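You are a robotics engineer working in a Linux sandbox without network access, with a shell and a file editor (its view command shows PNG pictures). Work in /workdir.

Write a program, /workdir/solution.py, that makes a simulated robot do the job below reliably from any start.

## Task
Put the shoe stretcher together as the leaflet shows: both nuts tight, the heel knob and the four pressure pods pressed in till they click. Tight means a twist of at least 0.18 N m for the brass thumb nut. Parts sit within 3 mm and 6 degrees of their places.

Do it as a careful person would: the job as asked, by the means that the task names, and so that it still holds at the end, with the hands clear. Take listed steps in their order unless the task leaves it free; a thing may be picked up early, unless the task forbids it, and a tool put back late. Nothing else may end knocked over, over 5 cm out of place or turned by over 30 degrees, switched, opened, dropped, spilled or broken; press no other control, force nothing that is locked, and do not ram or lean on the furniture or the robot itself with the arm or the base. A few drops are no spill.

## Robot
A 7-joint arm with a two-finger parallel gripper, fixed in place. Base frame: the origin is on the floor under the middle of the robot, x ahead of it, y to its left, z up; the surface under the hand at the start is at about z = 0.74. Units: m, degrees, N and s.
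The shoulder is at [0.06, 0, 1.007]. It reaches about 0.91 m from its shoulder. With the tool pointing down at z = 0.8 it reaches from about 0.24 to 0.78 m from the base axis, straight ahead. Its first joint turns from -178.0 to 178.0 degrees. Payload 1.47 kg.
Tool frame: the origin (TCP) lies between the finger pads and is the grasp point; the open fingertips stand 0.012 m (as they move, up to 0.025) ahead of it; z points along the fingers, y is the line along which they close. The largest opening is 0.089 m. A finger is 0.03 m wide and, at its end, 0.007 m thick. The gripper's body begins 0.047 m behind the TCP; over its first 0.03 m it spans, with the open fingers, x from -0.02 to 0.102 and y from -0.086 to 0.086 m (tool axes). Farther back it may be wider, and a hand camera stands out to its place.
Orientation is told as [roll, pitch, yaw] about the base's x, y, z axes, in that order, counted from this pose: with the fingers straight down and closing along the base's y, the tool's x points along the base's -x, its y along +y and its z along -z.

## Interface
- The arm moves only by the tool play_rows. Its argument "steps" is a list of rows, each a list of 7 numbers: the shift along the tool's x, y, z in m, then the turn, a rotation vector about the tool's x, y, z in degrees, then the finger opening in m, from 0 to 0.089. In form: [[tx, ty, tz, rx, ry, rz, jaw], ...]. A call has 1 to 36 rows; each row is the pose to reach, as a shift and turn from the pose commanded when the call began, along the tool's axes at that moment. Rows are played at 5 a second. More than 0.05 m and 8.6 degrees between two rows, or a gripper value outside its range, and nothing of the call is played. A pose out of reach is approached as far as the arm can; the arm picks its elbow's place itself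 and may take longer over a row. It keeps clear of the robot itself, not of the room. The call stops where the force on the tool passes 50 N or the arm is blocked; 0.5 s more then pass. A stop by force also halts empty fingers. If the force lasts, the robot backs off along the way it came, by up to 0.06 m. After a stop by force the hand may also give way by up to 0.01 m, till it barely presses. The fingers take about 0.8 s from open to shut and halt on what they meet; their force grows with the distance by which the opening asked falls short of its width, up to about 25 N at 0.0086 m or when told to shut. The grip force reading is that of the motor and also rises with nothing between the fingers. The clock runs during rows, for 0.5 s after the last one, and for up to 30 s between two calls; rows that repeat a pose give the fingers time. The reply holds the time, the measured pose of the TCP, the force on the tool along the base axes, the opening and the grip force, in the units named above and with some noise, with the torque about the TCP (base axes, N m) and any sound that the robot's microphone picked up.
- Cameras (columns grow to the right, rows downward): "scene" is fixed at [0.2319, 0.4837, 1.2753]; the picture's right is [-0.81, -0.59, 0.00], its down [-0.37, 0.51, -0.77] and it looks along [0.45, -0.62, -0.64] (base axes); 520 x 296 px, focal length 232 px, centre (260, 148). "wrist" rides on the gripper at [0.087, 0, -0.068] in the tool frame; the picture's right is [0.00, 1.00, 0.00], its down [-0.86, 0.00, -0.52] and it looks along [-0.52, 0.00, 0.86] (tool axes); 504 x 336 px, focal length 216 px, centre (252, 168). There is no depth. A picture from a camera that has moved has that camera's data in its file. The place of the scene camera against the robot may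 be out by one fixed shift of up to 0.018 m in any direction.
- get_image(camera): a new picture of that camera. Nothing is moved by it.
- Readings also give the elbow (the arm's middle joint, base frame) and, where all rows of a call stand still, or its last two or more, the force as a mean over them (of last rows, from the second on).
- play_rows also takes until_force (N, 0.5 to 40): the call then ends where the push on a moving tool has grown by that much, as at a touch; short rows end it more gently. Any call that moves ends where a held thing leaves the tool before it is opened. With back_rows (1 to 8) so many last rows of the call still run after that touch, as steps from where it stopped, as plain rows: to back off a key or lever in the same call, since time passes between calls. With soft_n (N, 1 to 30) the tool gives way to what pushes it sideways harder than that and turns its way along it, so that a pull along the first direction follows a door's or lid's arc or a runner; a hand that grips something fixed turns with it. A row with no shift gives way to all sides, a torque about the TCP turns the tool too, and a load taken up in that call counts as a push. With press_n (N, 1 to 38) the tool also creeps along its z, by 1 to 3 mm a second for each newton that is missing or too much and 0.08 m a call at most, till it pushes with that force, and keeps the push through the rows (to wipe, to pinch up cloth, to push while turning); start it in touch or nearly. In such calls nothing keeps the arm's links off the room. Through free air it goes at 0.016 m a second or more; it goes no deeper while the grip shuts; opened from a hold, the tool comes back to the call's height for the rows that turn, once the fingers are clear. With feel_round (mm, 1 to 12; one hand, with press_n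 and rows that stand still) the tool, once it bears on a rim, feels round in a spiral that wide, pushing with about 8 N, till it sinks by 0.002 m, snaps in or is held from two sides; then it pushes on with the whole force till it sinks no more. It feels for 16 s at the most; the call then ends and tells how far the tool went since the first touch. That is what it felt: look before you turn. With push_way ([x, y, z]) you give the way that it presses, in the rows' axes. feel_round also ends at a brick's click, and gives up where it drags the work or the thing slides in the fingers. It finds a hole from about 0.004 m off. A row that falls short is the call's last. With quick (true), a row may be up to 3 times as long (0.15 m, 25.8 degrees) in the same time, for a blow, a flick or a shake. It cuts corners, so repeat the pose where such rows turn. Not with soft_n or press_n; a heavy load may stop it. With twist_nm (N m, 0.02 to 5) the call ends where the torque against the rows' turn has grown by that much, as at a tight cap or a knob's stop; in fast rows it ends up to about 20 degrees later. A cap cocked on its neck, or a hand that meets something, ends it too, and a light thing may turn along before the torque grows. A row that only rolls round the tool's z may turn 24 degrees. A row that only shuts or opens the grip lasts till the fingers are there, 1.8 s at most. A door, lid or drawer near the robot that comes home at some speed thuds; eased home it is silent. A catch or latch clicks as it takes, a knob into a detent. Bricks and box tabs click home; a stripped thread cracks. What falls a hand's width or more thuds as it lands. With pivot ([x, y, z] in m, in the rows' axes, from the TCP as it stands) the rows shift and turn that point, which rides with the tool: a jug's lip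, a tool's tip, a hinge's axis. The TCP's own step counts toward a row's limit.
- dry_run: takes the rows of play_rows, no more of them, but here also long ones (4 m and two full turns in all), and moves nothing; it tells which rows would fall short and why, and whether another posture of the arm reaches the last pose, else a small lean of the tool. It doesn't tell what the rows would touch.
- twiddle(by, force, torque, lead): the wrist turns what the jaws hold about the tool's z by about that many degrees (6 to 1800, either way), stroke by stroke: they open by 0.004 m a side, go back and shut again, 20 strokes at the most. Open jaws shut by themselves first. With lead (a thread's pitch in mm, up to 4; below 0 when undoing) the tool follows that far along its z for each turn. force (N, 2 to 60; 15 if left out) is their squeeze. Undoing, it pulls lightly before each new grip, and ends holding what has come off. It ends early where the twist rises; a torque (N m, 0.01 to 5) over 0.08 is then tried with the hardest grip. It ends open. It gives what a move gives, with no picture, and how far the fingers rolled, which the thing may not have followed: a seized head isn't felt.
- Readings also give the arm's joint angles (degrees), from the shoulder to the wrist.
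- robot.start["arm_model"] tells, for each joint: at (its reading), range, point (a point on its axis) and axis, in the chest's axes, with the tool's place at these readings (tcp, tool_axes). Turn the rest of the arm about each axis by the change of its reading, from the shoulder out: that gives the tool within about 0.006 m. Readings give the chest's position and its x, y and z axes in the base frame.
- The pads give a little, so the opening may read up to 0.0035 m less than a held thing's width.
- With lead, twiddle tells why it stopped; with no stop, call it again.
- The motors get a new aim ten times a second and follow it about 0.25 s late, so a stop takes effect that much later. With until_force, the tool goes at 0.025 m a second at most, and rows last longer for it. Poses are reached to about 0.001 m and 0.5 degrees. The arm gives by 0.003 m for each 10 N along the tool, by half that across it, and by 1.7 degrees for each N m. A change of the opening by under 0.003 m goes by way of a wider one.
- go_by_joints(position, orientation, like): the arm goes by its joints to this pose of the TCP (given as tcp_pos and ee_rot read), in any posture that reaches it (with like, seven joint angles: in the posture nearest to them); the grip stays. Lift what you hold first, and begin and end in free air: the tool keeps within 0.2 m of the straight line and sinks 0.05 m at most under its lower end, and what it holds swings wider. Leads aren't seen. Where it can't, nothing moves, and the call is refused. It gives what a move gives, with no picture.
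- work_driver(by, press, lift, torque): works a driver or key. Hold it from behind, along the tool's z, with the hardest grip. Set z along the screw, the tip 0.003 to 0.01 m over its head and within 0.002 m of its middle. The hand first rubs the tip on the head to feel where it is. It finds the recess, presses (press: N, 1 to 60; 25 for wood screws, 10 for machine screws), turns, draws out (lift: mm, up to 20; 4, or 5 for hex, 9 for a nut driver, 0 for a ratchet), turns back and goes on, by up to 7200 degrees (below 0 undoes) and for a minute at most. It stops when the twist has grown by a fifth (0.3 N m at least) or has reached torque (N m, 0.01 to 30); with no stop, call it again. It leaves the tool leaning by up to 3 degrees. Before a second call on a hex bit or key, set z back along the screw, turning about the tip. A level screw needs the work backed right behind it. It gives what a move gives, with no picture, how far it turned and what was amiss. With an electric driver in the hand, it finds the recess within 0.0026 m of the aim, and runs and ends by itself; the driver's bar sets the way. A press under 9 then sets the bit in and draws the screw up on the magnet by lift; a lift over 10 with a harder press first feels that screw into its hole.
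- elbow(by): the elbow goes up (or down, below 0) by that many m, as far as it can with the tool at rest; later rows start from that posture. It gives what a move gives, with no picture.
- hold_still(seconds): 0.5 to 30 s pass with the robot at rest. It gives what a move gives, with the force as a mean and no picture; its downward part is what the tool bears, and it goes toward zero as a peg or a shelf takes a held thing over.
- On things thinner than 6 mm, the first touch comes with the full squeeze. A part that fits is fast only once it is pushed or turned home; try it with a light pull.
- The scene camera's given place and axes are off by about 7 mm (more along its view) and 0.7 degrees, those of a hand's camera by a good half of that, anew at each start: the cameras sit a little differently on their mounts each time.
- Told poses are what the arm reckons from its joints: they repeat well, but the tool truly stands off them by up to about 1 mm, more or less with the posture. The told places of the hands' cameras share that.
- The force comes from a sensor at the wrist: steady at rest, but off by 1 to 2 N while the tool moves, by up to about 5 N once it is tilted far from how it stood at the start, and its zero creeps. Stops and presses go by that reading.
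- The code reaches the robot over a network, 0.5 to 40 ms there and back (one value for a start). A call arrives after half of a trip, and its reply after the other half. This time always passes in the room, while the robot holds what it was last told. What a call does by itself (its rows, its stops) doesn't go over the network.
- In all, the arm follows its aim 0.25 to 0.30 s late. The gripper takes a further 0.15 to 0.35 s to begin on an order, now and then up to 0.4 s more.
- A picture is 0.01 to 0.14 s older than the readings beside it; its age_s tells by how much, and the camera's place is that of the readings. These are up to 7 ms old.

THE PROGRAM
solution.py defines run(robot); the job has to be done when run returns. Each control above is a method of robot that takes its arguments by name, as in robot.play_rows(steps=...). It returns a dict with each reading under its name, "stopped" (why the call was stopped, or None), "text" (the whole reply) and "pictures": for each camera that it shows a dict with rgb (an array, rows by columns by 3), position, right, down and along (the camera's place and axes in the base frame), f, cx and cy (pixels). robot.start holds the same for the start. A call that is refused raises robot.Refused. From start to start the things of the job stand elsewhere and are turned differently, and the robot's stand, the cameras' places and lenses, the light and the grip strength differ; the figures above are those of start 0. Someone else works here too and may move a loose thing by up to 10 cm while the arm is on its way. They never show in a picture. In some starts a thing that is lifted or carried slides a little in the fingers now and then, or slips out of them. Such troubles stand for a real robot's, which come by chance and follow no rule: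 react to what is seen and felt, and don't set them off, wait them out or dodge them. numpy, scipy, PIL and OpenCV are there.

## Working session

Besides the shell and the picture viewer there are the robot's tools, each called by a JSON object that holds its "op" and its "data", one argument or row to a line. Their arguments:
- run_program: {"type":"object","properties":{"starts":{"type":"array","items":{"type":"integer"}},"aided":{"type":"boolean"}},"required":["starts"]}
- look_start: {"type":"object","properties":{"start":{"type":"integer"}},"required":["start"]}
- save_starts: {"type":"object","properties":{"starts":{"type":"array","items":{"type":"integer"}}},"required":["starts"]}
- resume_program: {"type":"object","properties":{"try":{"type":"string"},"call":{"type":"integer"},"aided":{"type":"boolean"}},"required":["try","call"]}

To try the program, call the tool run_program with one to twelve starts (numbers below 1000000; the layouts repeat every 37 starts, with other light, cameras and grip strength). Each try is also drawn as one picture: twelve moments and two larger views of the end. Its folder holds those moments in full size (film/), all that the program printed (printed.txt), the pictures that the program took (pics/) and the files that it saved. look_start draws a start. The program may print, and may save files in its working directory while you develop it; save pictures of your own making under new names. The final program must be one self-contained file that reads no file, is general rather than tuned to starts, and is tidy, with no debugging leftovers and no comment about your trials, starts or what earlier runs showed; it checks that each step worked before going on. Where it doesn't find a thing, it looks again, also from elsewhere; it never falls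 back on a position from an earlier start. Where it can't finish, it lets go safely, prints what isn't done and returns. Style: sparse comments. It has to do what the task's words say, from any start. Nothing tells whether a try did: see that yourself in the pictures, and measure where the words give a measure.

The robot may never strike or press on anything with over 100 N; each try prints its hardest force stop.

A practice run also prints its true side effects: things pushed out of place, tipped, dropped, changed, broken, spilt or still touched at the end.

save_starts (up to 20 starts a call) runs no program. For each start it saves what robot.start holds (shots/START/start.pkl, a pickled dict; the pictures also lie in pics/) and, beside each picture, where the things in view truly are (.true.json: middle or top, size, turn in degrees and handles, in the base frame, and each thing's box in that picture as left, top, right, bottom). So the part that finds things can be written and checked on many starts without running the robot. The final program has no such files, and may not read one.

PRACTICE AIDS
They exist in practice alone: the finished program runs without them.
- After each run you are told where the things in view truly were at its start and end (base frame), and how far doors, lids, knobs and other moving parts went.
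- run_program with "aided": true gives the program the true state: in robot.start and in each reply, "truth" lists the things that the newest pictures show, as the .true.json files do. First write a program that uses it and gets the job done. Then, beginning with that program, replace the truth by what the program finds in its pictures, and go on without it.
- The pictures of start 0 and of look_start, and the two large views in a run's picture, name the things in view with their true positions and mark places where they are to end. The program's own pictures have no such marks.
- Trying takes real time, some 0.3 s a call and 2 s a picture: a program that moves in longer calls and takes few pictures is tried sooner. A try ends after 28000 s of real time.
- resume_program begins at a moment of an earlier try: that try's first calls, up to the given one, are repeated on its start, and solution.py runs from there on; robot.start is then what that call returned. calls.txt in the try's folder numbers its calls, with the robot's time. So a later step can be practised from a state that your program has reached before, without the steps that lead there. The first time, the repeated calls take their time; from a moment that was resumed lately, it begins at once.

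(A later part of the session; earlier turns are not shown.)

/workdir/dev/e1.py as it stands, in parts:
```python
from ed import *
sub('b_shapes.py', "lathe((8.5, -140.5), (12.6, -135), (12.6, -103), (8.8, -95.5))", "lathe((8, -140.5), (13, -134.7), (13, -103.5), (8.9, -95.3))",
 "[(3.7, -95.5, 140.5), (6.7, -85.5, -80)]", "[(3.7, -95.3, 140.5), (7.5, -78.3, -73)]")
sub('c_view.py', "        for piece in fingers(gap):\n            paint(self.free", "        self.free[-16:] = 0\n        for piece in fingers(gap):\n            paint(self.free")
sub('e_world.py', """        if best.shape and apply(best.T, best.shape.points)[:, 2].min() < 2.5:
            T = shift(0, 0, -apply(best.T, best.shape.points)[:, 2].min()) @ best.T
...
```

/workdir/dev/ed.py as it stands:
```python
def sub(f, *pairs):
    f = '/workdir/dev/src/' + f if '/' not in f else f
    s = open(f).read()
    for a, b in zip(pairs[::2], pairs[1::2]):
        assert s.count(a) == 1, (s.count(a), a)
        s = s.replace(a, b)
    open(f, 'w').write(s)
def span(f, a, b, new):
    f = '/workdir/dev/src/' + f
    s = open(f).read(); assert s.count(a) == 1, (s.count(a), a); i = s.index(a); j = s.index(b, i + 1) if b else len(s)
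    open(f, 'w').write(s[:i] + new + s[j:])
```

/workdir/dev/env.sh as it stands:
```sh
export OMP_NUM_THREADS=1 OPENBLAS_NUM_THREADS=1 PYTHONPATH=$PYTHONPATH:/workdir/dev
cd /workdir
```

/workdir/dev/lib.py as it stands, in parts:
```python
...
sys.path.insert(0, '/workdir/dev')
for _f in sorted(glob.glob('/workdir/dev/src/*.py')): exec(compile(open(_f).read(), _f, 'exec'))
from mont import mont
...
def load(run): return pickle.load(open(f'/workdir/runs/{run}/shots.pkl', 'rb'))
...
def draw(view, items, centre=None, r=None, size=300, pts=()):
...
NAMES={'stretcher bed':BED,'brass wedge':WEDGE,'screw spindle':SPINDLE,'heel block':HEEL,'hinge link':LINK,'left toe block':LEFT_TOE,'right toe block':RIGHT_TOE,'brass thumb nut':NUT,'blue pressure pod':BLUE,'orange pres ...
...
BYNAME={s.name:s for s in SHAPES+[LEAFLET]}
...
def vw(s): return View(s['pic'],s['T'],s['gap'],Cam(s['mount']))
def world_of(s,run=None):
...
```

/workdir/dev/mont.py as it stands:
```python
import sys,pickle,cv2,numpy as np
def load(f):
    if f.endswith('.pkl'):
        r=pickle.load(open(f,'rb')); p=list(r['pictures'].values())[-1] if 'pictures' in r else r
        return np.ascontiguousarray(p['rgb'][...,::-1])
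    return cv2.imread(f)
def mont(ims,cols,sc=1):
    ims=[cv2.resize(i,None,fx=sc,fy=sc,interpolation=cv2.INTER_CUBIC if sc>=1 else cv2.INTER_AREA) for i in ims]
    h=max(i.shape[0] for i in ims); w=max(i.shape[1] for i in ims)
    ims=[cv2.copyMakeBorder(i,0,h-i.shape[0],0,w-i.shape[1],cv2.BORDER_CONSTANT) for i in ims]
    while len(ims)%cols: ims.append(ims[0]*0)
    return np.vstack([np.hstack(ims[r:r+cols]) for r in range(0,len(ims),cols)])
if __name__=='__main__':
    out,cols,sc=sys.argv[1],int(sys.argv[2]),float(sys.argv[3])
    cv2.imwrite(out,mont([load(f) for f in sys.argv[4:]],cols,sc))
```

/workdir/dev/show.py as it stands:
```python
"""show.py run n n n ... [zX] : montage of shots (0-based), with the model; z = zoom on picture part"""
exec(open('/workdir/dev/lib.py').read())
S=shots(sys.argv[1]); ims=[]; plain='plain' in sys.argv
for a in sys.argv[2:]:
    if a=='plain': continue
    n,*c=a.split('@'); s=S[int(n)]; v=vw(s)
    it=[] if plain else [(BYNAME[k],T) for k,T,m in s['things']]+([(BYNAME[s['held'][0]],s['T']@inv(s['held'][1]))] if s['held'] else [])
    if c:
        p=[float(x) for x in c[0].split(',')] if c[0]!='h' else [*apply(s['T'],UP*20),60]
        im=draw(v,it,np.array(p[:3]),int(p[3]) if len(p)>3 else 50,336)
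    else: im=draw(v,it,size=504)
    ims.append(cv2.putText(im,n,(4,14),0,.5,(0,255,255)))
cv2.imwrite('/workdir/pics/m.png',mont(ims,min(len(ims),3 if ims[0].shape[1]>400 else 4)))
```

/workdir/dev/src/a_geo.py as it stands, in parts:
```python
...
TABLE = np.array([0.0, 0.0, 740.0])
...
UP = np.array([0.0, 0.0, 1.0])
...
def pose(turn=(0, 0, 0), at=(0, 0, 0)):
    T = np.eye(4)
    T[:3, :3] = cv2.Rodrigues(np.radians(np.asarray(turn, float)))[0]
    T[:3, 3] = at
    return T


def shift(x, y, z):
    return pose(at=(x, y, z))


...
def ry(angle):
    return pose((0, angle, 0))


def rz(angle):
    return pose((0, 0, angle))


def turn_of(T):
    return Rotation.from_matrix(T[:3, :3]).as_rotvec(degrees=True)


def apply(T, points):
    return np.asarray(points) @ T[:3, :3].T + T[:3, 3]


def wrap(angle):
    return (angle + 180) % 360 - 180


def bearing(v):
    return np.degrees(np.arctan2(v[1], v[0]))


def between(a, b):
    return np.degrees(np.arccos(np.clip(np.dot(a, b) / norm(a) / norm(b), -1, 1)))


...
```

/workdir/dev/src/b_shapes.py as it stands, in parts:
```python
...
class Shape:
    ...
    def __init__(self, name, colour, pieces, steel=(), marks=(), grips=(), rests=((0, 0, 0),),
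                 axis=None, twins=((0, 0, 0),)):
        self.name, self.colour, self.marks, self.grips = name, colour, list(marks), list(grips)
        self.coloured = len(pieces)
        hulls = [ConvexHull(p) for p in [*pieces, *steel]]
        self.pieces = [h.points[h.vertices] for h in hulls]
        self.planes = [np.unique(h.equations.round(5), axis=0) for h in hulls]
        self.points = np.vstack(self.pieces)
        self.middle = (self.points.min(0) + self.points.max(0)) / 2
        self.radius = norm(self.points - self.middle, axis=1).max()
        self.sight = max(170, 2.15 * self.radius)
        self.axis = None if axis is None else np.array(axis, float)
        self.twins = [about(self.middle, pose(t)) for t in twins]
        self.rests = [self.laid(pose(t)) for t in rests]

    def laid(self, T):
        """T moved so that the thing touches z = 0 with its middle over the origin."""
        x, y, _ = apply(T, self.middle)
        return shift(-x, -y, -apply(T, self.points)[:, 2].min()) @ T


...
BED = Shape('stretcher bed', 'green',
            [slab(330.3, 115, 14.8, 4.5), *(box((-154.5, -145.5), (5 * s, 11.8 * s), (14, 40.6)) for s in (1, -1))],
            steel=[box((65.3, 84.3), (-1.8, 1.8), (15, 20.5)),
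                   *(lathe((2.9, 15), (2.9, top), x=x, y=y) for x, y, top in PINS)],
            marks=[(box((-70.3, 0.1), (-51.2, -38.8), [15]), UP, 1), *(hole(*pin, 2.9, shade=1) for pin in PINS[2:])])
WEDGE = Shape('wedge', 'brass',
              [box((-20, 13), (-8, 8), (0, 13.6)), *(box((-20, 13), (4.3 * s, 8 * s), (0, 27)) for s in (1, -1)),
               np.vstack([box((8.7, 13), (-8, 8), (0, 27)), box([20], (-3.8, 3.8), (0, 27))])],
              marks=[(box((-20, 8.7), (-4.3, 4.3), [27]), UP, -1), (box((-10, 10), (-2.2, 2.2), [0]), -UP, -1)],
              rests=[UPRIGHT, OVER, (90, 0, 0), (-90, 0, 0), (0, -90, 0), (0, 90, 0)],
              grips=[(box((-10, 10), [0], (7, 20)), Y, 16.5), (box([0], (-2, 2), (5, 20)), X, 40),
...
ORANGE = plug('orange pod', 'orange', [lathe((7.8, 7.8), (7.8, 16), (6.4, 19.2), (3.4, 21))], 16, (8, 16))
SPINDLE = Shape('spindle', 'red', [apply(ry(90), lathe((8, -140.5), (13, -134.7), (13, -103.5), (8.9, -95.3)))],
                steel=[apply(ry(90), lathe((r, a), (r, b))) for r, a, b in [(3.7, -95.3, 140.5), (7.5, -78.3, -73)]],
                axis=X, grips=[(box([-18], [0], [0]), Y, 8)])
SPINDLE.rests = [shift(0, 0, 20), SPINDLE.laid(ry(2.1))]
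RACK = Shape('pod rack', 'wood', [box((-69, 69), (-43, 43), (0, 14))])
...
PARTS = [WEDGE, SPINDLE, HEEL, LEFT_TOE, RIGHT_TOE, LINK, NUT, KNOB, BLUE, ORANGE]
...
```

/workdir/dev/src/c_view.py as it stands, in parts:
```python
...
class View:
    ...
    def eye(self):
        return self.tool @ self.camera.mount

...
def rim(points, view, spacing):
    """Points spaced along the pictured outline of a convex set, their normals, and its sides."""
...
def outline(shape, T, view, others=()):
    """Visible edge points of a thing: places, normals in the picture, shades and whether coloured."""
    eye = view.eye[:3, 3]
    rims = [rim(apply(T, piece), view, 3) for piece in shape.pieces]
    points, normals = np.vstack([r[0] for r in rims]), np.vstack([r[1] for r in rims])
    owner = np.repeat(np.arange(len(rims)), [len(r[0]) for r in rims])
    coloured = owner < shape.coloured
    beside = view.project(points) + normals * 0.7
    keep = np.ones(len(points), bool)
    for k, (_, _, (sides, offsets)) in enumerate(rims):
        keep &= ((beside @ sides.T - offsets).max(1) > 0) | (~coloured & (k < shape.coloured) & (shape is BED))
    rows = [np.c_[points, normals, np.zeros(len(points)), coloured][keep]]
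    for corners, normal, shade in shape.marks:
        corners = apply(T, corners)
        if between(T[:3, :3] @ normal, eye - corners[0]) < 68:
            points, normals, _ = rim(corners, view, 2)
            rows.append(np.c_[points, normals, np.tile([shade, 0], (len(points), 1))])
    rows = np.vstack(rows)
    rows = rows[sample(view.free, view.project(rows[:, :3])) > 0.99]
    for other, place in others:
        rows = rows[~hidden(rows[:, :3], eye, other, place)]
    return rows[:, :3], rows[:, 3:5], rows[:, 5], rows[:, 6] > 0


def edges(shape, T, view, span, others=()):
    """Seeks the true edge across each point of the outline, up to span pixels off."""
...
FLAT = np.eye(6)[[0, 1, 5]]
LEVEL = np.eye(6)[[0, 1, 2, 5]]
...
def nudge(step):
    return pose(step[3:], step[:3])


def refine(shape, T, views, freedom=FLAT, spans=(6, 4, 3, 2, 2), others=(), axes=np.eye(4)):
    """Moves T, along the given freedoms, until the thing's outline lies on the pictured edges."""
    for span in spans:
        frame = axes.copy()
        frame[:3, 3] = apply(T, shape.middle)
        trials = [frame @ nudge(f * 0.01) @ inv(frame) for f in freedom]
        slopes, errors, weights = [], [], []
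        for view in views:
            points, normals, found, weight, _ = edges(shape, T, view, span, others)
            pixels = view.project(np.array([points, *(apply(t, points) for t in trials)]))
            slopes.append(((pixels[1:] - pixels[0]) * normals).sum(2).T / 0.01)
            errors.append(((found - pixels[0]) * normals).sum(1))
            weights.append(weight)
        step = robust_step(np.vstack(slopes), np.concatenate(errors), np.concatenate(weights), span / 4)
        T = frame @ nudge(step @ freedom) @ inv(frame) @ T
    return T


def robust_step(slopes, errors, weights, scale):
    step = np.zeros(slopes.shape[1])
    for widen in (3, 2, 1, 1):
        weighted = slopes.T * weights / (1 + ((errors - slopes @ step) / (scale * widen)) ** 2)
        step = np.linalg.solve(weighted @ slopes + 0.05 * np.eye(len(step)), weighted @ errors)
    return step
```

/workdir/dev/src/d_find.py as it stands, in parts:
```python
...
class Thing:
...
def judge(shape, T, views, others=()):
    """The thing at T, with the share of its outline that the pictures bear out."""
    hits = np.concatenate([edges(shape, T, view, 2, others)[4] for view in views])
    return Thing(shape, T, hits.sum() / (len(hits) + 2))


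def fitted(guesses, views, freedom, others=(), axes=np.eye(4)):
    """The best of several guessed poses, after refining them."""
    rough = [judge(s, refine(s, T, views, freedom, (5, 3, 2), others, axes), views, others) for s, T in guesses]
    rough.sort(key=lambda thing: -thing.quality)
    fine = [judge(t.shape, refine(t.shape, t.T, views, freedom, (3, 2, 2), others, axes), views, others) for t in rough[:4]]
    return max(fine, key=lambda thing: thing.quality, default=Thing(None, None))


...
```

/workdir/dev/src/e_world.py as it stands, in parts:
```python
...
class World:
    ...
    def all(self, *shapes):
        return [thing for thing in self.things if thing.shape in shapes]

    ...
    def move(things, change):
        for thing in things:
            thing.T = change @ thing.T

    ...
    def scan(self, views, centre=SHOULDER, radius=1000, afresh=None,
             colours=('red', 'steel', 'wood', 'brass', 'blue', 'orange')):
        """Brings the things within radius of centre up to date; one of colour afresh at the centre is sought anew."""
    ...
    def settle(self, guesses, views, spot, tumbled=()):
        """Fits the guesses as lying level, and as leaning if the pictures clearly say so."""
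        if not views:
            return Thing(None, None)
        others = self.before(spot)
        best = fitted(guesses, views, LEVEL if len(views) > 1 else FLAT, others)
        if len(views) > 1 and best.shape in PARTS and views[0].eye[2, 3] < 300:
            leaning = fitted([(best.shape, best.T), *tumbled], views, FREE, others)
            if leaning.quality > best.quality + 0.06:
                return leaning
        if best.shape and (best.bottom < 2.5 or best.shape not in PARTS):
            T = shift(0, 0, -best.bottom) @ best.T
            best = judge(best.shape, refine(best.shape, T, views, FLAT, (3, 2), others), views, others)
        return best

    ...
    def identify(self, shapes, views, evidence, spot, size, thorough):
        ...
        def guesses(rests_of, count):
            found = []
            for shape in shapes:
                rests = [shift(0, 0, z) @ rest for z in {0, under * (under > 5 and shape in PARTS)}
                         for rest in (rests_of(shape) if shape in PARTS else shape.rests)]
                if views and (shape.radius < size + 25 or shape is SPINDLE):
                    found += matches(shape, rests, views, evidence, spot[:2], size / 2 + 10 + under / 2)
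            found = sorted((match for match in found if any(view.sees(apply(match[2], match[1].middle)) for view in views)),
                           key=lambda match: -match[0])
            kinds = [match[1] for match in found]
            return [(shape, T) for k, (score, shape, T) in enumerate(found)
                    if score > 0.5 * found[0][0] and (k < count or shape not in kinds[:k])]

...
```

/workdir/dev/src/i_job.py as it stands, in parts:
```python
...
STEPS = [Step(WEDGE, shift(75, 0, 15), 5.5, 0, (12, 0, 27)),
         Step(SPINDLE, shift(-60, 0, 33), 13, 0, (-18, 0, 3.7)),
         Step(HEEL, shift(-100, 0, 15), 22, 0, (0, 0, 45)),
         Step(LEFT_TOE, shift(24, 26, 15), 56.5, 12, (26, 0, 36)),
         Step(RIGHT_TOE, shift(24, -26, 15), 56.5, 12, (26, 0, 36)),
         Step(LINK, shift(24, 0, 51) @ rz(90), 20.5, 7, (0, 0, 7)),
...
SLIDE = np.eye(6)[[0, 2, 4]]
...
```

```bash
cd /workdir; . dev/env.sh; cat >> dev/lib.py <<'E'
_shots=shots
def shots(run):
    S=_shots(run); M=pickle.load(open('/workdir/dev/mounts.pk','rb')).get(run)
    if M is not None:
        for s in S: s['mount']=M
    return S
import re
def marks(run,pat):
    "shot counts at log lines matching pat, with the step's name"
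    out=[];st=None
    for l in open(f'/workdir/runs/{run}/log.txt'):
        if '========' in l: st=l.split('======== ')[1].strip()
        m=re.search(r'#(\d+)',l)
        if m and re.search(pat,l): out.append((int(m.group(1)),st,l))
    return out
def runs(p): return [r.split('/')[-1] for r in sorted(glob.glob('/workdir/runs/'+p))]
TN={v.name:k for k,v in NAMES.items()}
def truth(s,name,at=None):
    c=[t for t in s['truth'] if t['name']==TN[name] and 'centre' in t]
    for t in c: t['p']=np.array(t['centre'])*1000-TABLE
    return min(c,key=lambda t:0 if at is None else norm(t['p']-at),default=None)
E
cat > dev/g4.py <<'E'
exec(open('/workdir/dev/lib.py').read())
for r in runs('01[34]_*'):
    S=shots(r); m=[x for x in marks(r,'inspect ->') if x[1]=='spindle']
    if not m: continue
    n=m[0][0]; V=[vw(s) for s in S[n-3:n]]; W=world_of(S[n-3],r)
    for t in W.things:
        if t.shape not in PARTS: t.T=shift(0,0,-t.bottom)@t.T
    W.scan(V,W.all(SPINDLE)[0].middle,210,'red',colours=['red']); f=W.all(SPINDLE)[0]; t=truth(S[n-1],'spindle')
    print(r,apply(rz(-t['yaw']),f.middle-t['p']),(wrap(2*(bearing(f.T[:3,0])-t['yaw']))/2).round(1),(90-between(f.T[:3,0],UP)).round(1),f.quality.round(2),end=' | ')
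    for n,_,l in [x for x in marks(r,'misfit ->') if x[1]=='spindle'][:1]:
        V=[vw(s) for s in S[n-2:n]]; t=truth(S[n-1],'spindle'); W=world_of(S[n-1]); B=W.all(BED)[0]; BT=refine(BED,shift(0,0,-B.bottom)@B.T,V)
        f=fitted([(SPINDLE,BT@shift(-61,0,33))],V,LEVEL,[(WEDGE,BT@shift(75,0,15))])
        print(apply(inv(BT),t['p']),apply(inv(BT),f.middle),f.quality.round(2),end='')
    print()
E
python dev/g4.py
```

```text
013_start0 [ 0.39  0.59 -0.71] -0.2 0.0 0.78 | 
013_start2 [-0.53  0.41 -0.72] 0.3 0.0 0.73 | [-59.26   0.83  33.  ] [-59.52   0.8   32.52] 0.71
014_start0 [ 1.01  0.25 -0.43] -0.2 0.0 0.77 | [-60.36  -0.14  33.  ] [-59.66  -0.23  33.11] 0.74
014_start1 [-1.27  0.38 -2.98] 0.1 0.0 0.67 | [-63.31  -2.36  28.  ] [-62.3   -1.03  33.98] 0.54
014_start10 [0.19 1.34 0.22] 0.5 0.0 0.66 | [-60.94  -0.09  33.  ] [-60.22   0.21  32.34] 0.71
014_start11 [-0.28  0.48 -1.96] 0.0 0.0 0.63 | [-60.23  -0.52  33.  ] [-59.61  -0.04  32.09] 0.7
014_start12 [ 0.19 -1.13 -6.51] -0.4 -2.1 0.55 | [-59.74   0.49  33.  ] [-58.99   0.07  32.64] 0.68
014_start3 [-0.13  1.6   0.34] -0.2 0.0 0.59 | [-60.35  -0.91  33.  ] [-60.13  -0.06  31.68] 0.68
014_start4 [-2.07  0.15 -2.56] -0.0 0.0 0.62 | [-59.94  -0.07  33.  ] [-59.79  -0.27  32.59] 0.74
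014_start5 [-0.74  0.66 -6.06] -0.0 -2.1 0.62 | [-59.68  -6.19  32.  ] [-58.76  -4.55  32.25] 0.59
014_start6 [ 0.24  0.51 -0.61] 0.5 0.0 0.7 | [-62.66   7.51  32.  ] [-62.24   4.54  32.76] 0.53
014_start7 [-0.25  0.42 -0.74] 0.1 0.0 0.63 | [-58.83  -6.42  32.  ] [-58.33  -2.55  31.85] 0.5
014_start8 [0.68 1.74 0.19] 0.2 0.0 0.69 | [-58.68  -0.45  33.  ] [-58.85  -0.53  33.2 ] 0.71
014_start9 [-0.29 -0.27 -0.53] 0.0 0.0 0.8 | [-59.91  -4.55  28.  ] [-59.37  -2.52  34.83] 0.61
```

```bash
cd /workdir; . dev/env.sh; cat > dev/g5.py <<'E'
exec(open('/workdir/dev/lib.py').read())
ims=[]
for r in ['014_start12','014_start5']:
    S=shots(r); n=[x for x in marks(r,'inspect ->') if x[1]=='spindle'][0][0]; V=[vw(s) for s in S[n-3:n]]; t=truth(S[n-1],'spindle')
    T=refine(SPINDLE,shift(*t['p'])@rz(t['yaw']),V); print(judge(SPINDLE,T,V).quality,[v.eye[:3,3] for v in V])
    for v in V: ims.append(draw(v,[(SPINDLE,T)],t['p'],130,520)[130:390])
cv2.imwrite('/workdir/pics/m.png',mont(ims,3))
E
python dev/g5.py
```

```text
0.5694824182944687 [array([334.98, 500.4 , 230.57]), array([372.99, 271.91, 230.82]), array([472.77, 408.3 , 230.64])]
0.613630345451747 [array([ 453.86, -179.97,  281.03]), array([ 618.75, -341.17,  279.62]), array([ 621.  , -173.22,  281.34])]
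```

View /workdir/pics/m.png

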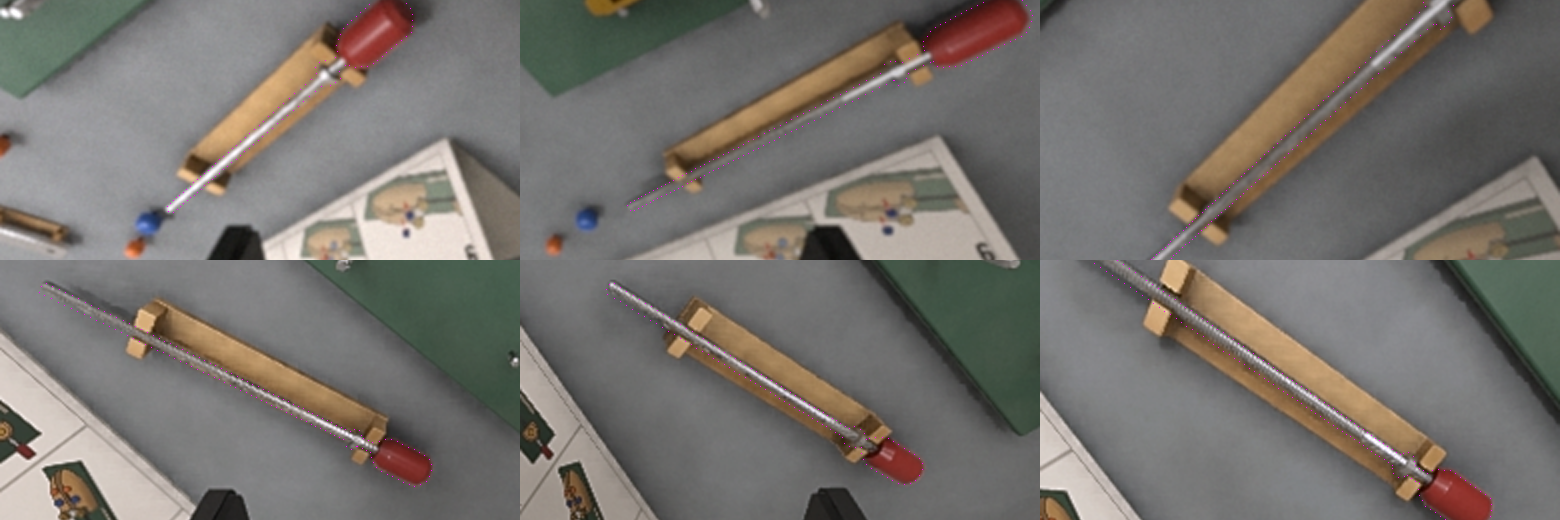

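```bash
cd /workdir; . dev/env.sh; cat > dev/e2.py <<'E'
from ed import *
sub('c_view.py', "    rims = [rim(apply(T, piece), view, 3) for piece in shape.pieces]\n",
"""    rims = [rim(apply(T, piece), view, 14 if shape is SPINDLE and k else 3) for k, piece in enumerate(shape.pieces)]
""")
E
python dev/e2.py; python dev/g4.py
```

```text
013_start0 [ 0.44  0.72 -0.84] -0.1 0.0 0.86 | 
013_start2 [-0.62  0.79 -1.38] 0.5 0.0 0.81 | [-59.26   0.83  33.  ] [-59.44   0.76  32.44] 0.76
014_start0 [ 1.08  0.12 -1.06] -0.2 0.0 0.8 | [-60.36  -0.14  33.  ] [-59.61  -0.18  32.78] 0.81
014_start1 [-0.89  0.68 -6.81] 0.2 -2.1 0.72 | [-63.31  -2.36  28.  ] [-62.32  -1.04  34.2 ] 0.7
014_start10 [-0.84  1.49 -1.86] 0.7 0.0 0.66 | [-60.94  -0.09  33.  ] [-60.22   0.07  32.26] 0.78
014_start11 [-0.3   0.51 -2.24] 0.1 0.0 0.69 | [-60.23  -0.52  33.  ] [-59.63  -0.07  31.89] 0.79
014_start12 [ 0.17 -1.2  -6.27] -0.5 -2.1 0.65 | [-59.74   0.49  33.  ] [-58.96  -0.1   32.61] 0.77
014_start3 [-0.96  2.18 -1.4 ] 0.5 0.0 0.66 | [-60.35  -0.91  33.  ] [-60.16  -0.11  31.8 ] 0.77
014_start4 [-2.29 -0.07 -2.81] -0.0 0.0 0.66 | [-59.94  -0.07  33.  ] [-59.75  -0.38  32.4 ] 0.81
014_start5 [ 0.    0.55 -6.12] 0.0 -2.1 0.67 | [-59.68  -6.19  32.  ] [-58.76  -4.71  32.14] 0.74
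014_start6 [ 0.4   0.55 -0.49] 0.5 0.0 0.76 | [-62.66   7.51  32.  ] [-62.27   4.74  32.8 ] 0.71
014_start7 [-0.41  0.99 -6.06] 0.2 -2.1 0.7 | [-58.83  -6.42  32.  ] [-58.38  -2.79  32.11] 0.68
014_start8 [ 0.33  1.97 -0.88] 0.4 0.0 0.67 | [-58.68  -0.45  33.  ] [-58.82  -0.45  32.97] 0.78
014_start9 [-0.27 -0.31 -0.64] 0.0 0.0 0.84 | [-59.91  -4.55  28.  ] [-59.39  -2.55  35.12] 0.73
```

```bash
cd /workdir; . dev/env.sh; cat > dev/g5.py <<'E'
exec(open('/workdir/dev/lib.py').read())
ims=[]
for r in ['014_start12','014_start7']:
    S=shots(r); n=[x for x in marks(r,'inspect ->') if x[1]=='spindle'][0][0]; V=[vw(s) for s in S[n-3:n]]; t=truth(S[n-1],'spindle')
    T=refine(SPINDLE,shift(*t['p'])@rz(t['yaw']),V); T2=refine(SPINDLE,shift(*t['p'][:2],0)@rz(t['yaw'])@SPINDLE.rests[1],V); T3=refine(SPINDLE,T,V,LEVEL)
    print([judge(SPINDLE,P,V).quality.round(2) for P in (T,T2,T3)],T3[:3,3]-t['p'],T[:3,3]-t['p'])
    for v in V: ims.append(draw(v,[(SPINDLE,T)],apply(T,(-105,0,0)),36,400))
cv2.imwrite('/workdir/pics/m.png',mont(ims,3))
E
python dev/g5.py
```

```text
[np.float64(0.59), np.float64(0.51), np.float64(0.61)] [ 0.35  0.15 -2.01] [-0.53  0.22  0.  ]
[np.float64(0.68), np.float64(0.55), np.float64(0.69)] [ 0.19  0.87 -1.47] [0.32 0.3  0.  ]
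```

View /workdir/pics/m.png

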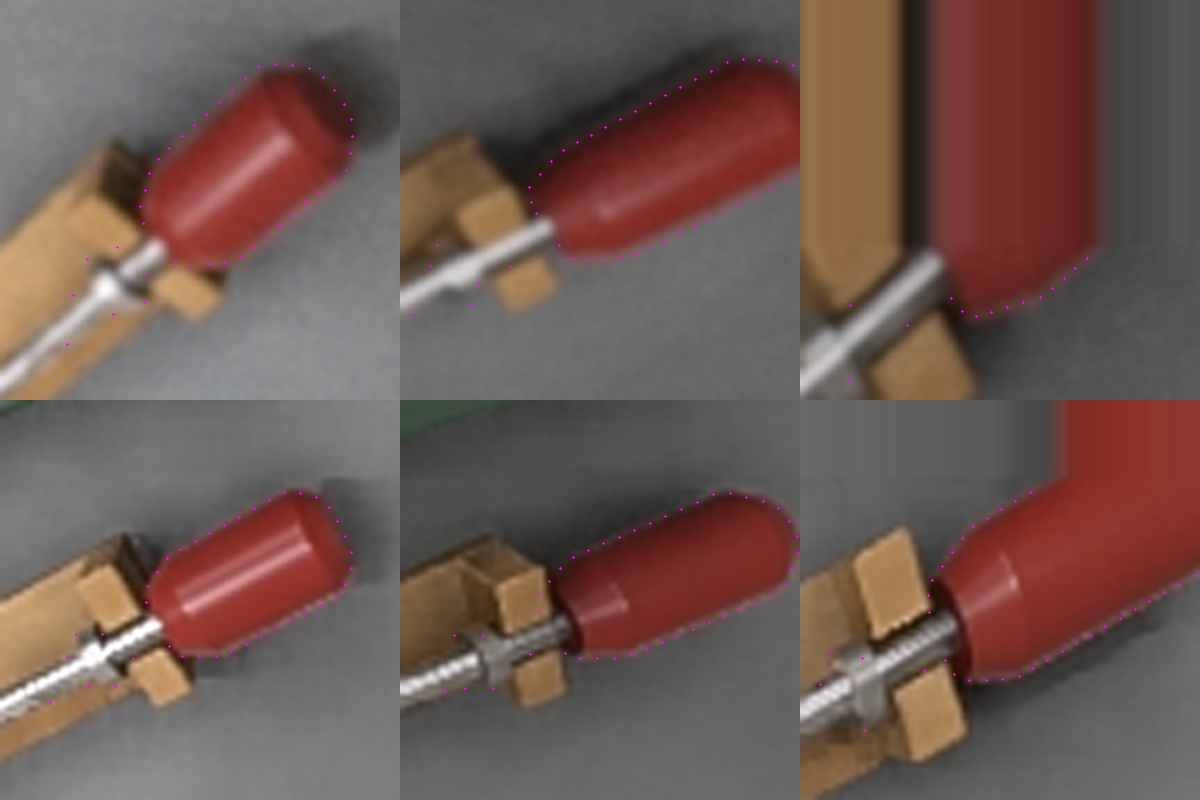

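```bash
cd /workdir; . dev/env.sh; cat > dev/e3.py <<'E'
from ed import *
sub('c_view.py', "14 if shape is SPINDLE and k else 3", "8 if shape is SPINDLE and k else 3")
sub('b_shapes.py', "(13, -134.7), (13, -103.5)", "(12.8, -134.7), (12.8, -103.5)", "SPINDLE.rests = [shift(0, 0, 20), SPINDLE.laid(ry(2.1))]", "SPINDLE.rests = [SPINDLE.laid(ry(2.1))]\nSPINDLE.perches = [shift(0, 0, 20), shift(0, 0, 33)]",
 "        self.rests = [self.laid(pose(t)) for t in rests]\n", "        self.rests, self.perches = [self.laid(pose(t)) for t in rests], []\n")
sub('e_world.py', "best = fitted(guesses, views, LEVEL if len(views) > 1 else FLAT, others)", """shiny = any(shape is SPINDLE for shape, _ in guesses)
        best = fitted(guesses, views, FLAT if shiny or len(views) < 2 else LEVEL, others)""",
 "best.quality + 0.06:", "best.quality + (0.13 if shiny else 0.06):",
 """                rests = [shift(0, 0, z) @ rest for z in {0, under * (under > 5 and shape in PARTS)}
                         for rest in (rests_of(shape) if shape in PARTS else shape.rests)]
""", """                rests = [shift(0, 0, z) @ rest for z in {0, under * (under > 5 and shape in PARTS)}
                         for rest in (rests_of(shape) if shape in PARTS else shape.rests)] + shape.perches
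""")
E
python dev/e3.py; python dev/g4.py | cut -d'|' -f1; cat > dev/g6.py <<'E'
exec(open('/workdir/dev/lib.py').read())
from collections import defaultdict
R=defaultdict(list)
for r in runs('01[34]_*'):
    S=shots(r)
    for n,st,l in marks(r,'misfit ->'):
        V=[vw(s) for s in S[n-2:n]]; W=world_of(S[n-1]); B=W.all(BED)[0]; M=[t for t in W.things if t.mounted]
        W.move(M,shift(0,0,-B.bottom)); M.remove(B)
        W.move(M+[B],refine(BED,B.T,V,others=[(t.shape,t.T) for t in M])@inv(B.T))
        cur=Thing(STEPS[len(M)].shape,B.T@STEPS[len(M)].seat)
        for t in M:
            o=[(x.shape,x.T) for x in M+[cur] if x is not t]; N=sum(len(outline(t.shape,t.T,v,o)[0]) for v in V)
            tr=truth(S[n-1],t.shape.name,t.middle); q=judge(t.shape,t.T,V,o).quality
            bad=tr is not None and norm(tr['p']-t.middle)>3
            R[t.shape.name,bad].append((round(q,2),N,r[4:],st))
for k,v in sorted(R.items()): print(k,len(v),np.median([x[0] for x in v]),[(float(a),*b) for a,*b in sorted(v)[::-1 if k[1] else 1][:5]])
E
python dev/g6.py
```

```text
013_start0 [ 0.28  0.71 -0.  ] -0.1 0.0 0.76 
013_start2 [-0.61  0.25 -0.  ] 0.3 0.0 0.72 
014_start0 [ 1.    0.33 -0.  ] -0.1 0.0 0.78 
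014_start1 [ 0.01 -0.12 -0.  ] 0.1 0.0 0.67 
014_start10 [ 0.31  1.24 -0.  ] 0.7 0.0 0.68 
014_start11 [ 0.64  0.08 -0.  ] 0.1 0.0 0.64 
014_start12 [ 0.03  1.48 -0.  ] 1.2 0.0 0.58 
014_start3 [-0.08  1.4  -0.  ] -0.0 0.0 0.64 
014_start4 [-0.42  2.56 -0.  ] 1.4 0.0 0.64 
014_start5 [ 0.63  1.27 -0.  ] 0.4 0.0 0.65 
014_start6 [ 0.52  0.58 -0.  ] 0.6 0.0 0.75 
014_start7 [ 0.05  1.96 -0.  ] 0.9 0.0 0.68 
014_start8 [ 0.75  1.77 -0.  ] 0.3 0.0 0.72 
014_start9 [-0.27 -0.2  -0.  ] 0.1 0.0 0.82 
('blue pod', np.False_) 80 0.75 [(0.48, 72, 'start8', 'orange pod'), (0.49, 73, 'start8', 'orange pod'), (0.53, 63, 'start2', 'orange pod'), (0.54, 63, 'start2', 'orange pod'), (0.55, 44, 'start12', 'orange pod')]
('heel block', np.False_) 155 0.71 [(0.0, 0, 'start0', 'left toe block'), (0.0, 0, 'start0', 'right toe block'), (0.0, 0, 'start11', 'left toe block'), (0.0, 0, 'start11', 'right toe block'), (0.0, 0, 'start12', 'left toe block')]
('heel knob', np.False_) 64 0.63 [(0.0, 0, 'start12', 'orange pod'), (0.0, 0, 'start12', 'orange pod'), (0.0, 0, 'start2', 'orange pod'), (0.0, 0, 'start2', 'orange pod'), (0.0, 0, 'start8', 'orange pod')]
('left toe block', np.False_) 129 0.65 [(0.38, 171, 'start8', 'blue pod'), (0.38, 219, 'start8', 'thumb nut'), (0.4, 277, 'start10', 'right toe block'), (0.41, 132, 'start8', 'blue pod'), (0.41, 334, 'start10', 'thumb nut')]
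('link', np.False_) 113 0.52 [(0.38, 59, 'start0', 'orange pod'), (0.38, 59, 'start0', 'orange pod'), (0.38, 76, 'start0', 'blue pod'), (0.39, 77, 'start0', 'blue pod'), (0.39, 92, 'start11', 'orange pod')]
('orange pod', np.False_) 16 0.585 [(0.36, 50, 'start8', 'orange pod'), (0.41, 50, 'start8', 'orange pod'), (0.42, 51, 'start10', 'orange pod'), (0.46, 51, 'start10', 'orange pod'), (0.55, 52, 'start0', 'orange pod')]
('right toe block', np.False_) 121 0.65 [(0.38, 114, 'start0', 'orange pod'), (0.4, 114, 'start0', 'orange pod'), (0.43, 134, 'start0', 'heel knob'), (0.45, 208, 'start11', 'thumb nut'), (0.5, 132, 'start0', 'heel knob')]
('spindle', np.False_) 147 0.62 [(0.4, 50, 'start2', 'orange pod'), (0.4, 66, 'start12', 'orange pod'), (0.4, 99, 'start12', 'thumb nut'), (0.41, 94, 'start12', 'left toe block'), (0.41, 96, 'start12', 'right toe block')]
('spindle', np.True_) 18 0.345 [(0.39, 29, 'start6', 'left toe block'), (0.38, 29, 'start6', 'left toe block'), (0.37, 152, 'start6', 'heel block'), (0.37, 29, 'start6', 'left toe block'), (0.36, 29, 'start6', 'left toe block')]
('thumb nut', np.False_) 177 0.57 [(0.37, 78, 'start12', 'heel knob'), (0.38, 128, 'start8', 'orange pod'), (0.39, 81, 'start0', 'heel knob'), (0.4, 79, 'start12', 'heel knob'), (0.42, 84, 'start0', 'heel knob')]
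('wedge', np.False_) 155 0.59 [(0.0, 0, 'start3', 'heel block'), (0.0, 0, 'start4', 'heel block'), (0.0, 0, 'start8', 'heel block'), (0.33, 131, 'start11', 'thumb nut'), (0.43, 132, 'start12', 'thumb nut')]
('wedge', np.True_) 69 0.17 [(0.22, 167, 'start6', 'left toe block'), (0.21, 172, 'start6', 'left toe block'), (0.21, 172, 'start6', 'left toe block'), (0.21, 103, 'start9', 'spindle'), (0.21, 103, 'start9', 'spindle')]
```

```bash
cd /workdir; . dev/env.sh; grep -n "def refine" dev/src/*.py; cat > dev/e4.py <<'E'
from ed import *
import glob
f=[p for p in glob.glob('/workdir/dev/src/*.py') if 'def refine' in open(p).read()][0]
sub(f, '''def refine(shape, T, views, freedom=FLAT, spans=(6, 4, 3, 2, 2), others=(), axes=np.eye(4)):
    """Moves T, along the given freedoms, until the thing's outline lies on the pictured edges."""
''', '''def refine(shape, T, views, freedom=FLAT, spans=(6, 4, 3, 2, 2), others=(), axes=np.eye(4), stiffness=0):
    """Moves T, along the given freedoms, until the thing's outline lies on the pictured edges."""
    spring, moved = np.eye(len(freedom)) * stiffness, np.zeros(len(freedom))
''', '''        step = robust_step(np.vstack(slopes), np.concatenate(errors), np.concatenate(weights), span / 4)
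        T = frame @ nudge(step @ freedom) @ inv(frame) @ T
''', '''        weights.append(np.full(len(freedom), sum(map(np.sum, weights))))
        step = robust_step([*slopes, spring], [*errors, -spring @ moved], weights, span / 4)
        T, moved = frame @ nudge(step @ freedom) @ inv(frame) @ T, moved + step
''', '''def robust_step(slopes, errors, weights, scale):
''', '''def robust_step(slopes, errors, weights, scale):
    slopes, errors, weights = np.vstack(slopes), np.concatenate(errors), np.concatenate(weights)
''', "robust_step(np.vstack(slopes), np.concatenate(errors), np.concatenate(weights), span / 4)", "robust_step(slopes, errors, weights, span / 4)")
E
python dev/e4.py; cat > dev/g7.py <<'E'
exec(open('/workdir/dev/lib.py').read())
from collections import defaultdict
R=defaultdict(list); np.set_printoptions(precision=1)
for r in ['013_start0','013_start2']+[f'014_start{k}' for k in (0,3,4,6,8,12)]:
    S=shots(r); last=-9
    for n,st,l in marks(r,'measure_hold ->'):
        if n==last+1: last=n; continue
        last=n; s=S[n-1]; v=vw(s); sh=BYNAME[s['held'][0]]; T=s['T']@inv(s['held'][1])
        P=refine(sh,T,[v],SLIDE,(12,8,5,3,2,2),axes=s['T'],stiffness=(.25,.06,.05))
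        t=truth(s,sh.name,apply(T,sh.middle)); I=inv(s['T'])
        if t is None or len(R[sh.name])>13: continue
        R[sh.name].append(f"{r[9:]:>2}#{n-1:<3} {judge(sh,T,[v]).quality:.2f} {judge(sh,P,[v]).quality:.2f} {(apply(I@P,sh.middle)-apply(I@T,sh.middle))[::2]} {turn_of(I@P@inv(I@T))[1]:.1f} T{(apply(I,t['p'])-apply(I@T,sh.middle))[::2]} {t['tilt']}")
for k,v in R.items():
    print(k)
    for a in range(0,len(v),2): print('  ',' | '.join(f'{x:58}' for x in v[a:a+2]))
E
python dev/g7.py
```

```text
dev/src/c_view.py:167:def refine(shape, T, views, freedom=FLAT, spans=(6, 4, 3, 2, 2), others=(), axes=np.eye(4)):Traceback (most recent call last):
  File "/workdir/dev/e4.py", line 4, in <module>
    sub(f, '''def refine(shape, T, views, freedom=FLAT, spans=(6, 4, 3, 2, 2), others=(), axes=np.eye(4)):
    ~~~^^^^^^^^^^^^^^^^^^^^^^^^^^^^^^^^^^^^^^^^^^^^^^^^^^^^^^^^^^^^^^^^^^^^^^^^^^^^^^^^^^^^^^^^^^^^^^^^^^^
        """Moves T, along the given freedoms, until the thing's outline lies on the pictured edges."""
        ^^^^^^^^^^^^^^^^^^^^^^^^^^^^^^^^^^^^^^^^^^^^^^^^^^^^^^^^^^^^^^^^^^^^^^^^^^^^^^^^^^^^^^^^^^^^^^
    ...<10 lines>...
        slopes, errors, weights = np.vstack(slopes), np.concatenate(errors), np.concatenate(weights)
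        ^^^^^^^^^^^^^^^^^^^^^^^^^^^^^^^^^^^^^^^^^^^^^^^^^^^^^^^^^^^^^^^^^^^^^^^^^^^^^^^^^^^^^^^^^^^^
    ''', "robust_step(np.vstack(slopes), np.concatenate(errors), np.concatenate(weights), span / 4)", "robust_step(slopes, errors, weights, span / 4)")
    ^^^^^^^^^^^^^^^^^^^^^^^^^^^^^^^^^^^^^^^^^^^^^^^^^^^^^^^^^^^^^^^^^^^^^^^^^^^^^^^^^^^^^^^^^^^^^^^^^^^^^^^^^^^^^^^^^^^^^^^^^^^^^^^^^^^^^^^^^^^^^^^^^^^
  File "/workdir/dev/ed.py", line 5, in sub
    assert s.count(a) == 1, (s.count(a), a)
           ^^^^^^^^^^^^^^^
AssertionError: (0, 'robust_step(np.vstack(slopes), np.concatenate(errors), np.concatenate(weights), span / 4)')
Traceback (most recent call last):
  File "/workdir/dev/g7.py", line 9, in <module>
    P=refine(sh,T,[v],SLIDE,(12,8,5,3,2,2),axes=s['T'],stiffness=(.25,.06,.05))
TypeError: refine() got an unexpected keyword argument 'stiffness'
```

```bash
cd /workdir; . dev/env.sh; python - <<'E'
s=open('/workdir/dev/e4.py').read()
s=s.replace("""''', "robust_step(np.vstack""","""''')
sub('d_find.py', "robust_step(np.vstack""")
exec(s)
E
python dev/g7.py
```

```text
wedge
    0#19  0.80 0.82 [-0.2  0.2] 0.8 T[-0.1  0.4] 0            |  2#19  0.78 0.78 [-0.   0.2] 0.2 T[-0.7 -0.3] 0           
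    0#19  0.67 0.67 [-0. -0.] 0.3 T[ 0.  -0.1] 0              |  3#19  0.50 0.53 [-0.2  0.1] -0.7 T[-0.5 -0.2] 0          
    4#19  0.52 0.55 [-0.2  0.3] -0.7 T[ 0.  -0.6] 0           |  6#20  0.50 0.52 [ 0.1 -0.2] -0.3 T[-0.1 -0.5] 0          
    8#19  0.34 0.35 [-0.2  0.4] -0.5 T[-0.4  0.3] 0           |  8#27  0.71 0.72 [-0.1  0.1] -0.9 T[-0.  -0.3] 0          
   12#19  0.75 0.76 [-0.1  0.1] -1.3 T[-0.2 -0.2] 0          
spindle
    2#36  0.75 0.85 [ 0.3 -0.9] 0.1 T[-0.  -0.3] 12           |  0#27  0.73 0.83 [ 0.3 -1.2] 0.1 T[ 0.2 -0.3] 11          
    3#27  0.67 0.72 [ 0.3 -0.7] -0.2 T[-0.1  0.3] 11          |  4#27  0.37 0.49 [0.1 1. ] -0.2 T[ 0.2 -2.1] 11           
    6#28  0.69 0.72 [ 0.4 -0.7] 0.0 T[0.6 0.1] 11             |  6#36  0.30 0.53 [ 0.1 -0.4] -1.7 T[ 0.6 -5.6] 12         
    8#35  0.75 0.77 [ 0.2 -1. ] -0.4 T[-0.4  0.3] 11          | 12#27  0.47 0.51 [ 0.1 -0. ] -0.2 T[ 0.8 -6. ] 11         
heel block
    2#44  0.61 0.71 [-0.4  0.3] -1.8 T[-1.1 -0.7] 2           |  0#35  0.57 0.66 [-0.7  0.4] -0.1 T[-1.2 -0.1] 0          
    3#35  0.66 0.72 [-0.4  0.4] 0.4 T[-0.9  0.1] 0            |  4#35  0.75 0.78 [-0.3  0.3] 0.3 T[0.2 0. ] 0             
    6#44  0.53 0.58 [-0.5  0.4] 0.3 T[-0.4 -0.3] 0            |  8#43  0.55 0.61 [-0.5  0.2] -0.7 T[-0.9  0.1] 0          
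    8#49  0.56 0.64 [-0.6  0.6] 0.4 T[-1.1 -0.4] 0            | 12#35  0.53 0.63 [-0.7  0.5] 0.3 T[-1.1 -0.1] 0           
left toe block
    2#52  0.75 0.83 [-0.2  0.5] -0.0 T[-0.5 -0.3] 0           |  0#43  0.72 0.81 [-0.3  0.6] -0.0 T[-0.3 -0.1] 0          
    0#51  0.70 0.70 [-0. -0.] -0.1 T[-0.1 -0.7] 0             |  3#43  0.70 0.81 [-0.3  0.8] 0.0 T[0.  0.1] 0             
    4#43  0.82 0.85 [-0.1  0.3] 0.0 T[-0.2  0.1] 0            |  4#51  0.82 0.83 [0.  0.1] -0.1 T[0.3 0.4] 0              
    6#52  0.83 0.87 [-0.1  0.4] 0.1 T[-0.4  0.3] 0            |  6#64  0.74 0.81 [-0.2  0.5] 0.1 T[-0.2  0.1] 0           
    6#76  0.76 0.79 [-0.2  0.3] 0.0 T[-0.8  0.1] 0            |  6#88  0.82 0.82 [ 0.1 -0.1] -0.1 T[ 0.1 -0.2] 0          
    6#100 0.75 0.75 [-0.   0.1] 0.1 T[-0.6 -0.2] 0            |  6#109 0.82 0.82 [-0. -0.] -0.0 T[ 0.8 -0.8] 0            
    6#119 0.79 0.79 [-0.1  0.1] 0.0 T[ 0.1 -0.2] 0            |  6#131 0.80 0.82 [-0.1  0.3] -0.0 T[-0.4 -0.3] 0          
right toe block
    2#60  0.68 0.72 [-0.1  0.5] 0.0 T[-0.8 -0.5] 0            |  0#59  0.64 0.71 [-0.3  0.6] -0.0 T[ 0.1 -0.4] 0          
    3#51  0.64 0.74 [-0.3  0.7] 0.0 T[0.1 0.3] 1              |  4#59  0.71 0.73 [-0.1  0.3] 0.0 T[-0.  -0.4] 0           
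    8#73  0.74 0.81 [-0.3  0.6] -0.0 T[-1.   0.5] 0           | 12#51  0.67 0.75 [-0.2  0.6] 0.2 T[-0.4  0.4] 0           
link
    2#68  0.86 0.87 [ 0.1 -0.4] 0.4 T[ 0.4 -0.6] 1            |  0#67  0.83 0.84 [ 0.1 -0.3] 0.0 T[-0.1 -0.8] 0           
    3#59  0.84 0.85 [ 0.2 -0.3] 0.3 T[-0.7 -0.9] 0            |  4#67  0.85 0.86 [ 0.1 -0.4] 0.4 T[0.3 0.5] 1             
    8#81  0.86 0.87 [ 0.1 -0.3] -0.0 T[-0.1 -0.9] 0           | 12#59  0.83 0.85 [ 0.2 -0.2] 0.5 T[0.  0.1] 0             
thumb nut
    2#76  0.83 0.84 [-0.1  0.2] 0.4 T[-0.5  0.2] 0            |  2#86  0.79 0.80 [-0.1  0.1] 0.6 T[-0.2  0.1] 0           
    0#75  0.02 0.84 [-0.1  3.2] 1.4 T[-1.3  2.9] 0            |  0#85  0.78 0.79 [-0.2  0.2] 1.0 T[-0.9 -0.5] 0           
    3#67  0.74 0.77 [-0.2  0.3] 0.7 T[-0.4 -0.1] 0            |  3#77  0.74 0.77 [-0.1  0.3] 0.9 T[-0.3  0.1] 0           
    4#75  0.82 0.84 [-0.   0.1] 0.8 T[ 0.2 -0.5] 0            |  4#85  0.80 0.80 [-0.   0.1] 0.8 T[ 0.1 -0.6] 0           
    8#89  0.84 0.85 [-0.1 -0. ] 0.3 T[-0.7 -0.3] 0            |  8#99  0.80 0.80 [-0.  -0.1] -0.0 T[-0.9 -0.5] 0          
   12#67  0.73 0.80 [-0.3  0.4] 2.0 T[0.  0.3] 0              | 12#77  0.79 0.84 [-0.3  0.4] 1.8 T[-0.3  0.2] 0           
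   12#87  0.70 0.79 [-0.3  0.5] 2.3 T[-0.1  0.1] 0           
heel knob
    2#103 0.73 0.76 [0.1 0.3] -0.6 T[-0.1 -0.1] 1             |  0#95  0.80 0.82 [ 0.4 -0.5] 0.3 T[-1.1  0.4] 1           
    3#95  0.75 0.80 [0.3 0. ] 0.9 T[-0.2 -0.2] 2              |  4#95  0.47 0.76 [0.4 0.3] -0.8 T[-0.6  1.1] 4            
    8#109 0.78 0.81 [ 0.4 -0.3] -0.0 T[-0.6 -0.8] 1           | 12#97  0.76 0.79 [ 0.1 -0. ] 0.9 T[ 0.3 -0.8] 1           
blue pod
    2#113 0.63 0.63 [-0.2  0.3] 0.3 T[-0.2 -0.5] 1            |  2#123 0.65 0.65 [-0.2  0.4] 1.7 T[-0.2 -0.5] 1           
    0#105 0.53 0.60 [-0.4  0.3] 2.1 T[-1.5 -0.1] 0            |  0#122 0.80 0.86 [0.  0.2] 0.0 T[ 1.  -1.4] 42            
    0#136 0.62 0.74 [ 0.7 -1.3] -0.0 T[ 1.4 -2.9] 5           |  0#152 0.62 0.64 [-0.  -0.4] -0.9 T[ 0.  -1.2] 42         
    0#158 0.58 0.66 [-0.2  0.5] 4.1 T[-0.6 -0.2] 1            |  3#105 0.54 0.56 [ 0.2 -0.8] -1.5 T[-1.1 -0. ] 1          
    3#116 0.64 0.63 [-0.2  0.4] 2.0 T[-0.2 -0. ] 1            |  4#113 0.61 0.64 [-0.1  0.1] 1.4 T[0.1 0.1] 1             
    4#123 0.68 0.72 [-0.2  0.3] 2.8 T[0.1 0.1] 1              |  8#119 0.66 0.72 [-0.3  0.5] 2.6 T[-1.7 -0.2] 1           
    8#131 0.77 0.78 [-0.1  0.1] 1.0 T[-0.8  0.3] 0            |  8#141 0.64 0.67 [-0.1  0.2] 1.5 T[-0.9 -0.6] 1           
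orange pod
    2#133 0.81 0.82 [-0.3  0.3] 0.0 T[-0.7 -0.3] 1            |  2#143 0.79 0.82 [-0.3  0.4] 0.6 T[-0.2 -0.5] 0           
    0#168 0.62 0.70 [-0.4  0.9] -0.8 T[-1.2 -0.1] 1           |  0#178 0.72 0.76 [-0.4  0.6] -0.1 T[-1.5 -0.4] 1          
    3#126 0.63 0.70 [-0.6  1. ] -0.0 T[-0.9 -0. ] 0           |  3#136 0.74 0.77 [-0.3  0.5] 1.0 T[-0.2 -0.6] 1           
    4#133 0.59 0.68 [-0.4  0.9] -0.7 T[0.3 0.1] 0             |  4#143 0.76 0.80 [-0.3  0.6] 0.5 T[-0.2 -0.3] 1           
    8#163 0.69 0.75 [-0.4  0.8] 0.4 T[-1.2  0.1] 1            |  8#173 0.74 0.79 [-0.5  0.8] -0.1 T[-1.  0.] 1            
   12#133 0.66 0.67 [-0.2  0.1] -0.9 T[-1.  -0.2] 1           | 12#143 0.58 0.60 [-0.3  0.2] -2.2 T[-0.6 -0.2] 1          
```

```bash
cd /workdir; . dev/env.sh; python dev/show.py 014_start8 18@h 19@h 27@h 35@h; cp pics/m.png pics/m1.png; python dev/show.py 014_start4 19@h 26@h 27@h 95@h; python -c "
import cv2,numpy as np
cv2.imwrite('/workdir/pics/m.png',np.vstack([cv2.imread('/workdir/pics/m1.png'),cv2.imread('/workdir/pics/m.png')]))"
```

```text
(no output)
```

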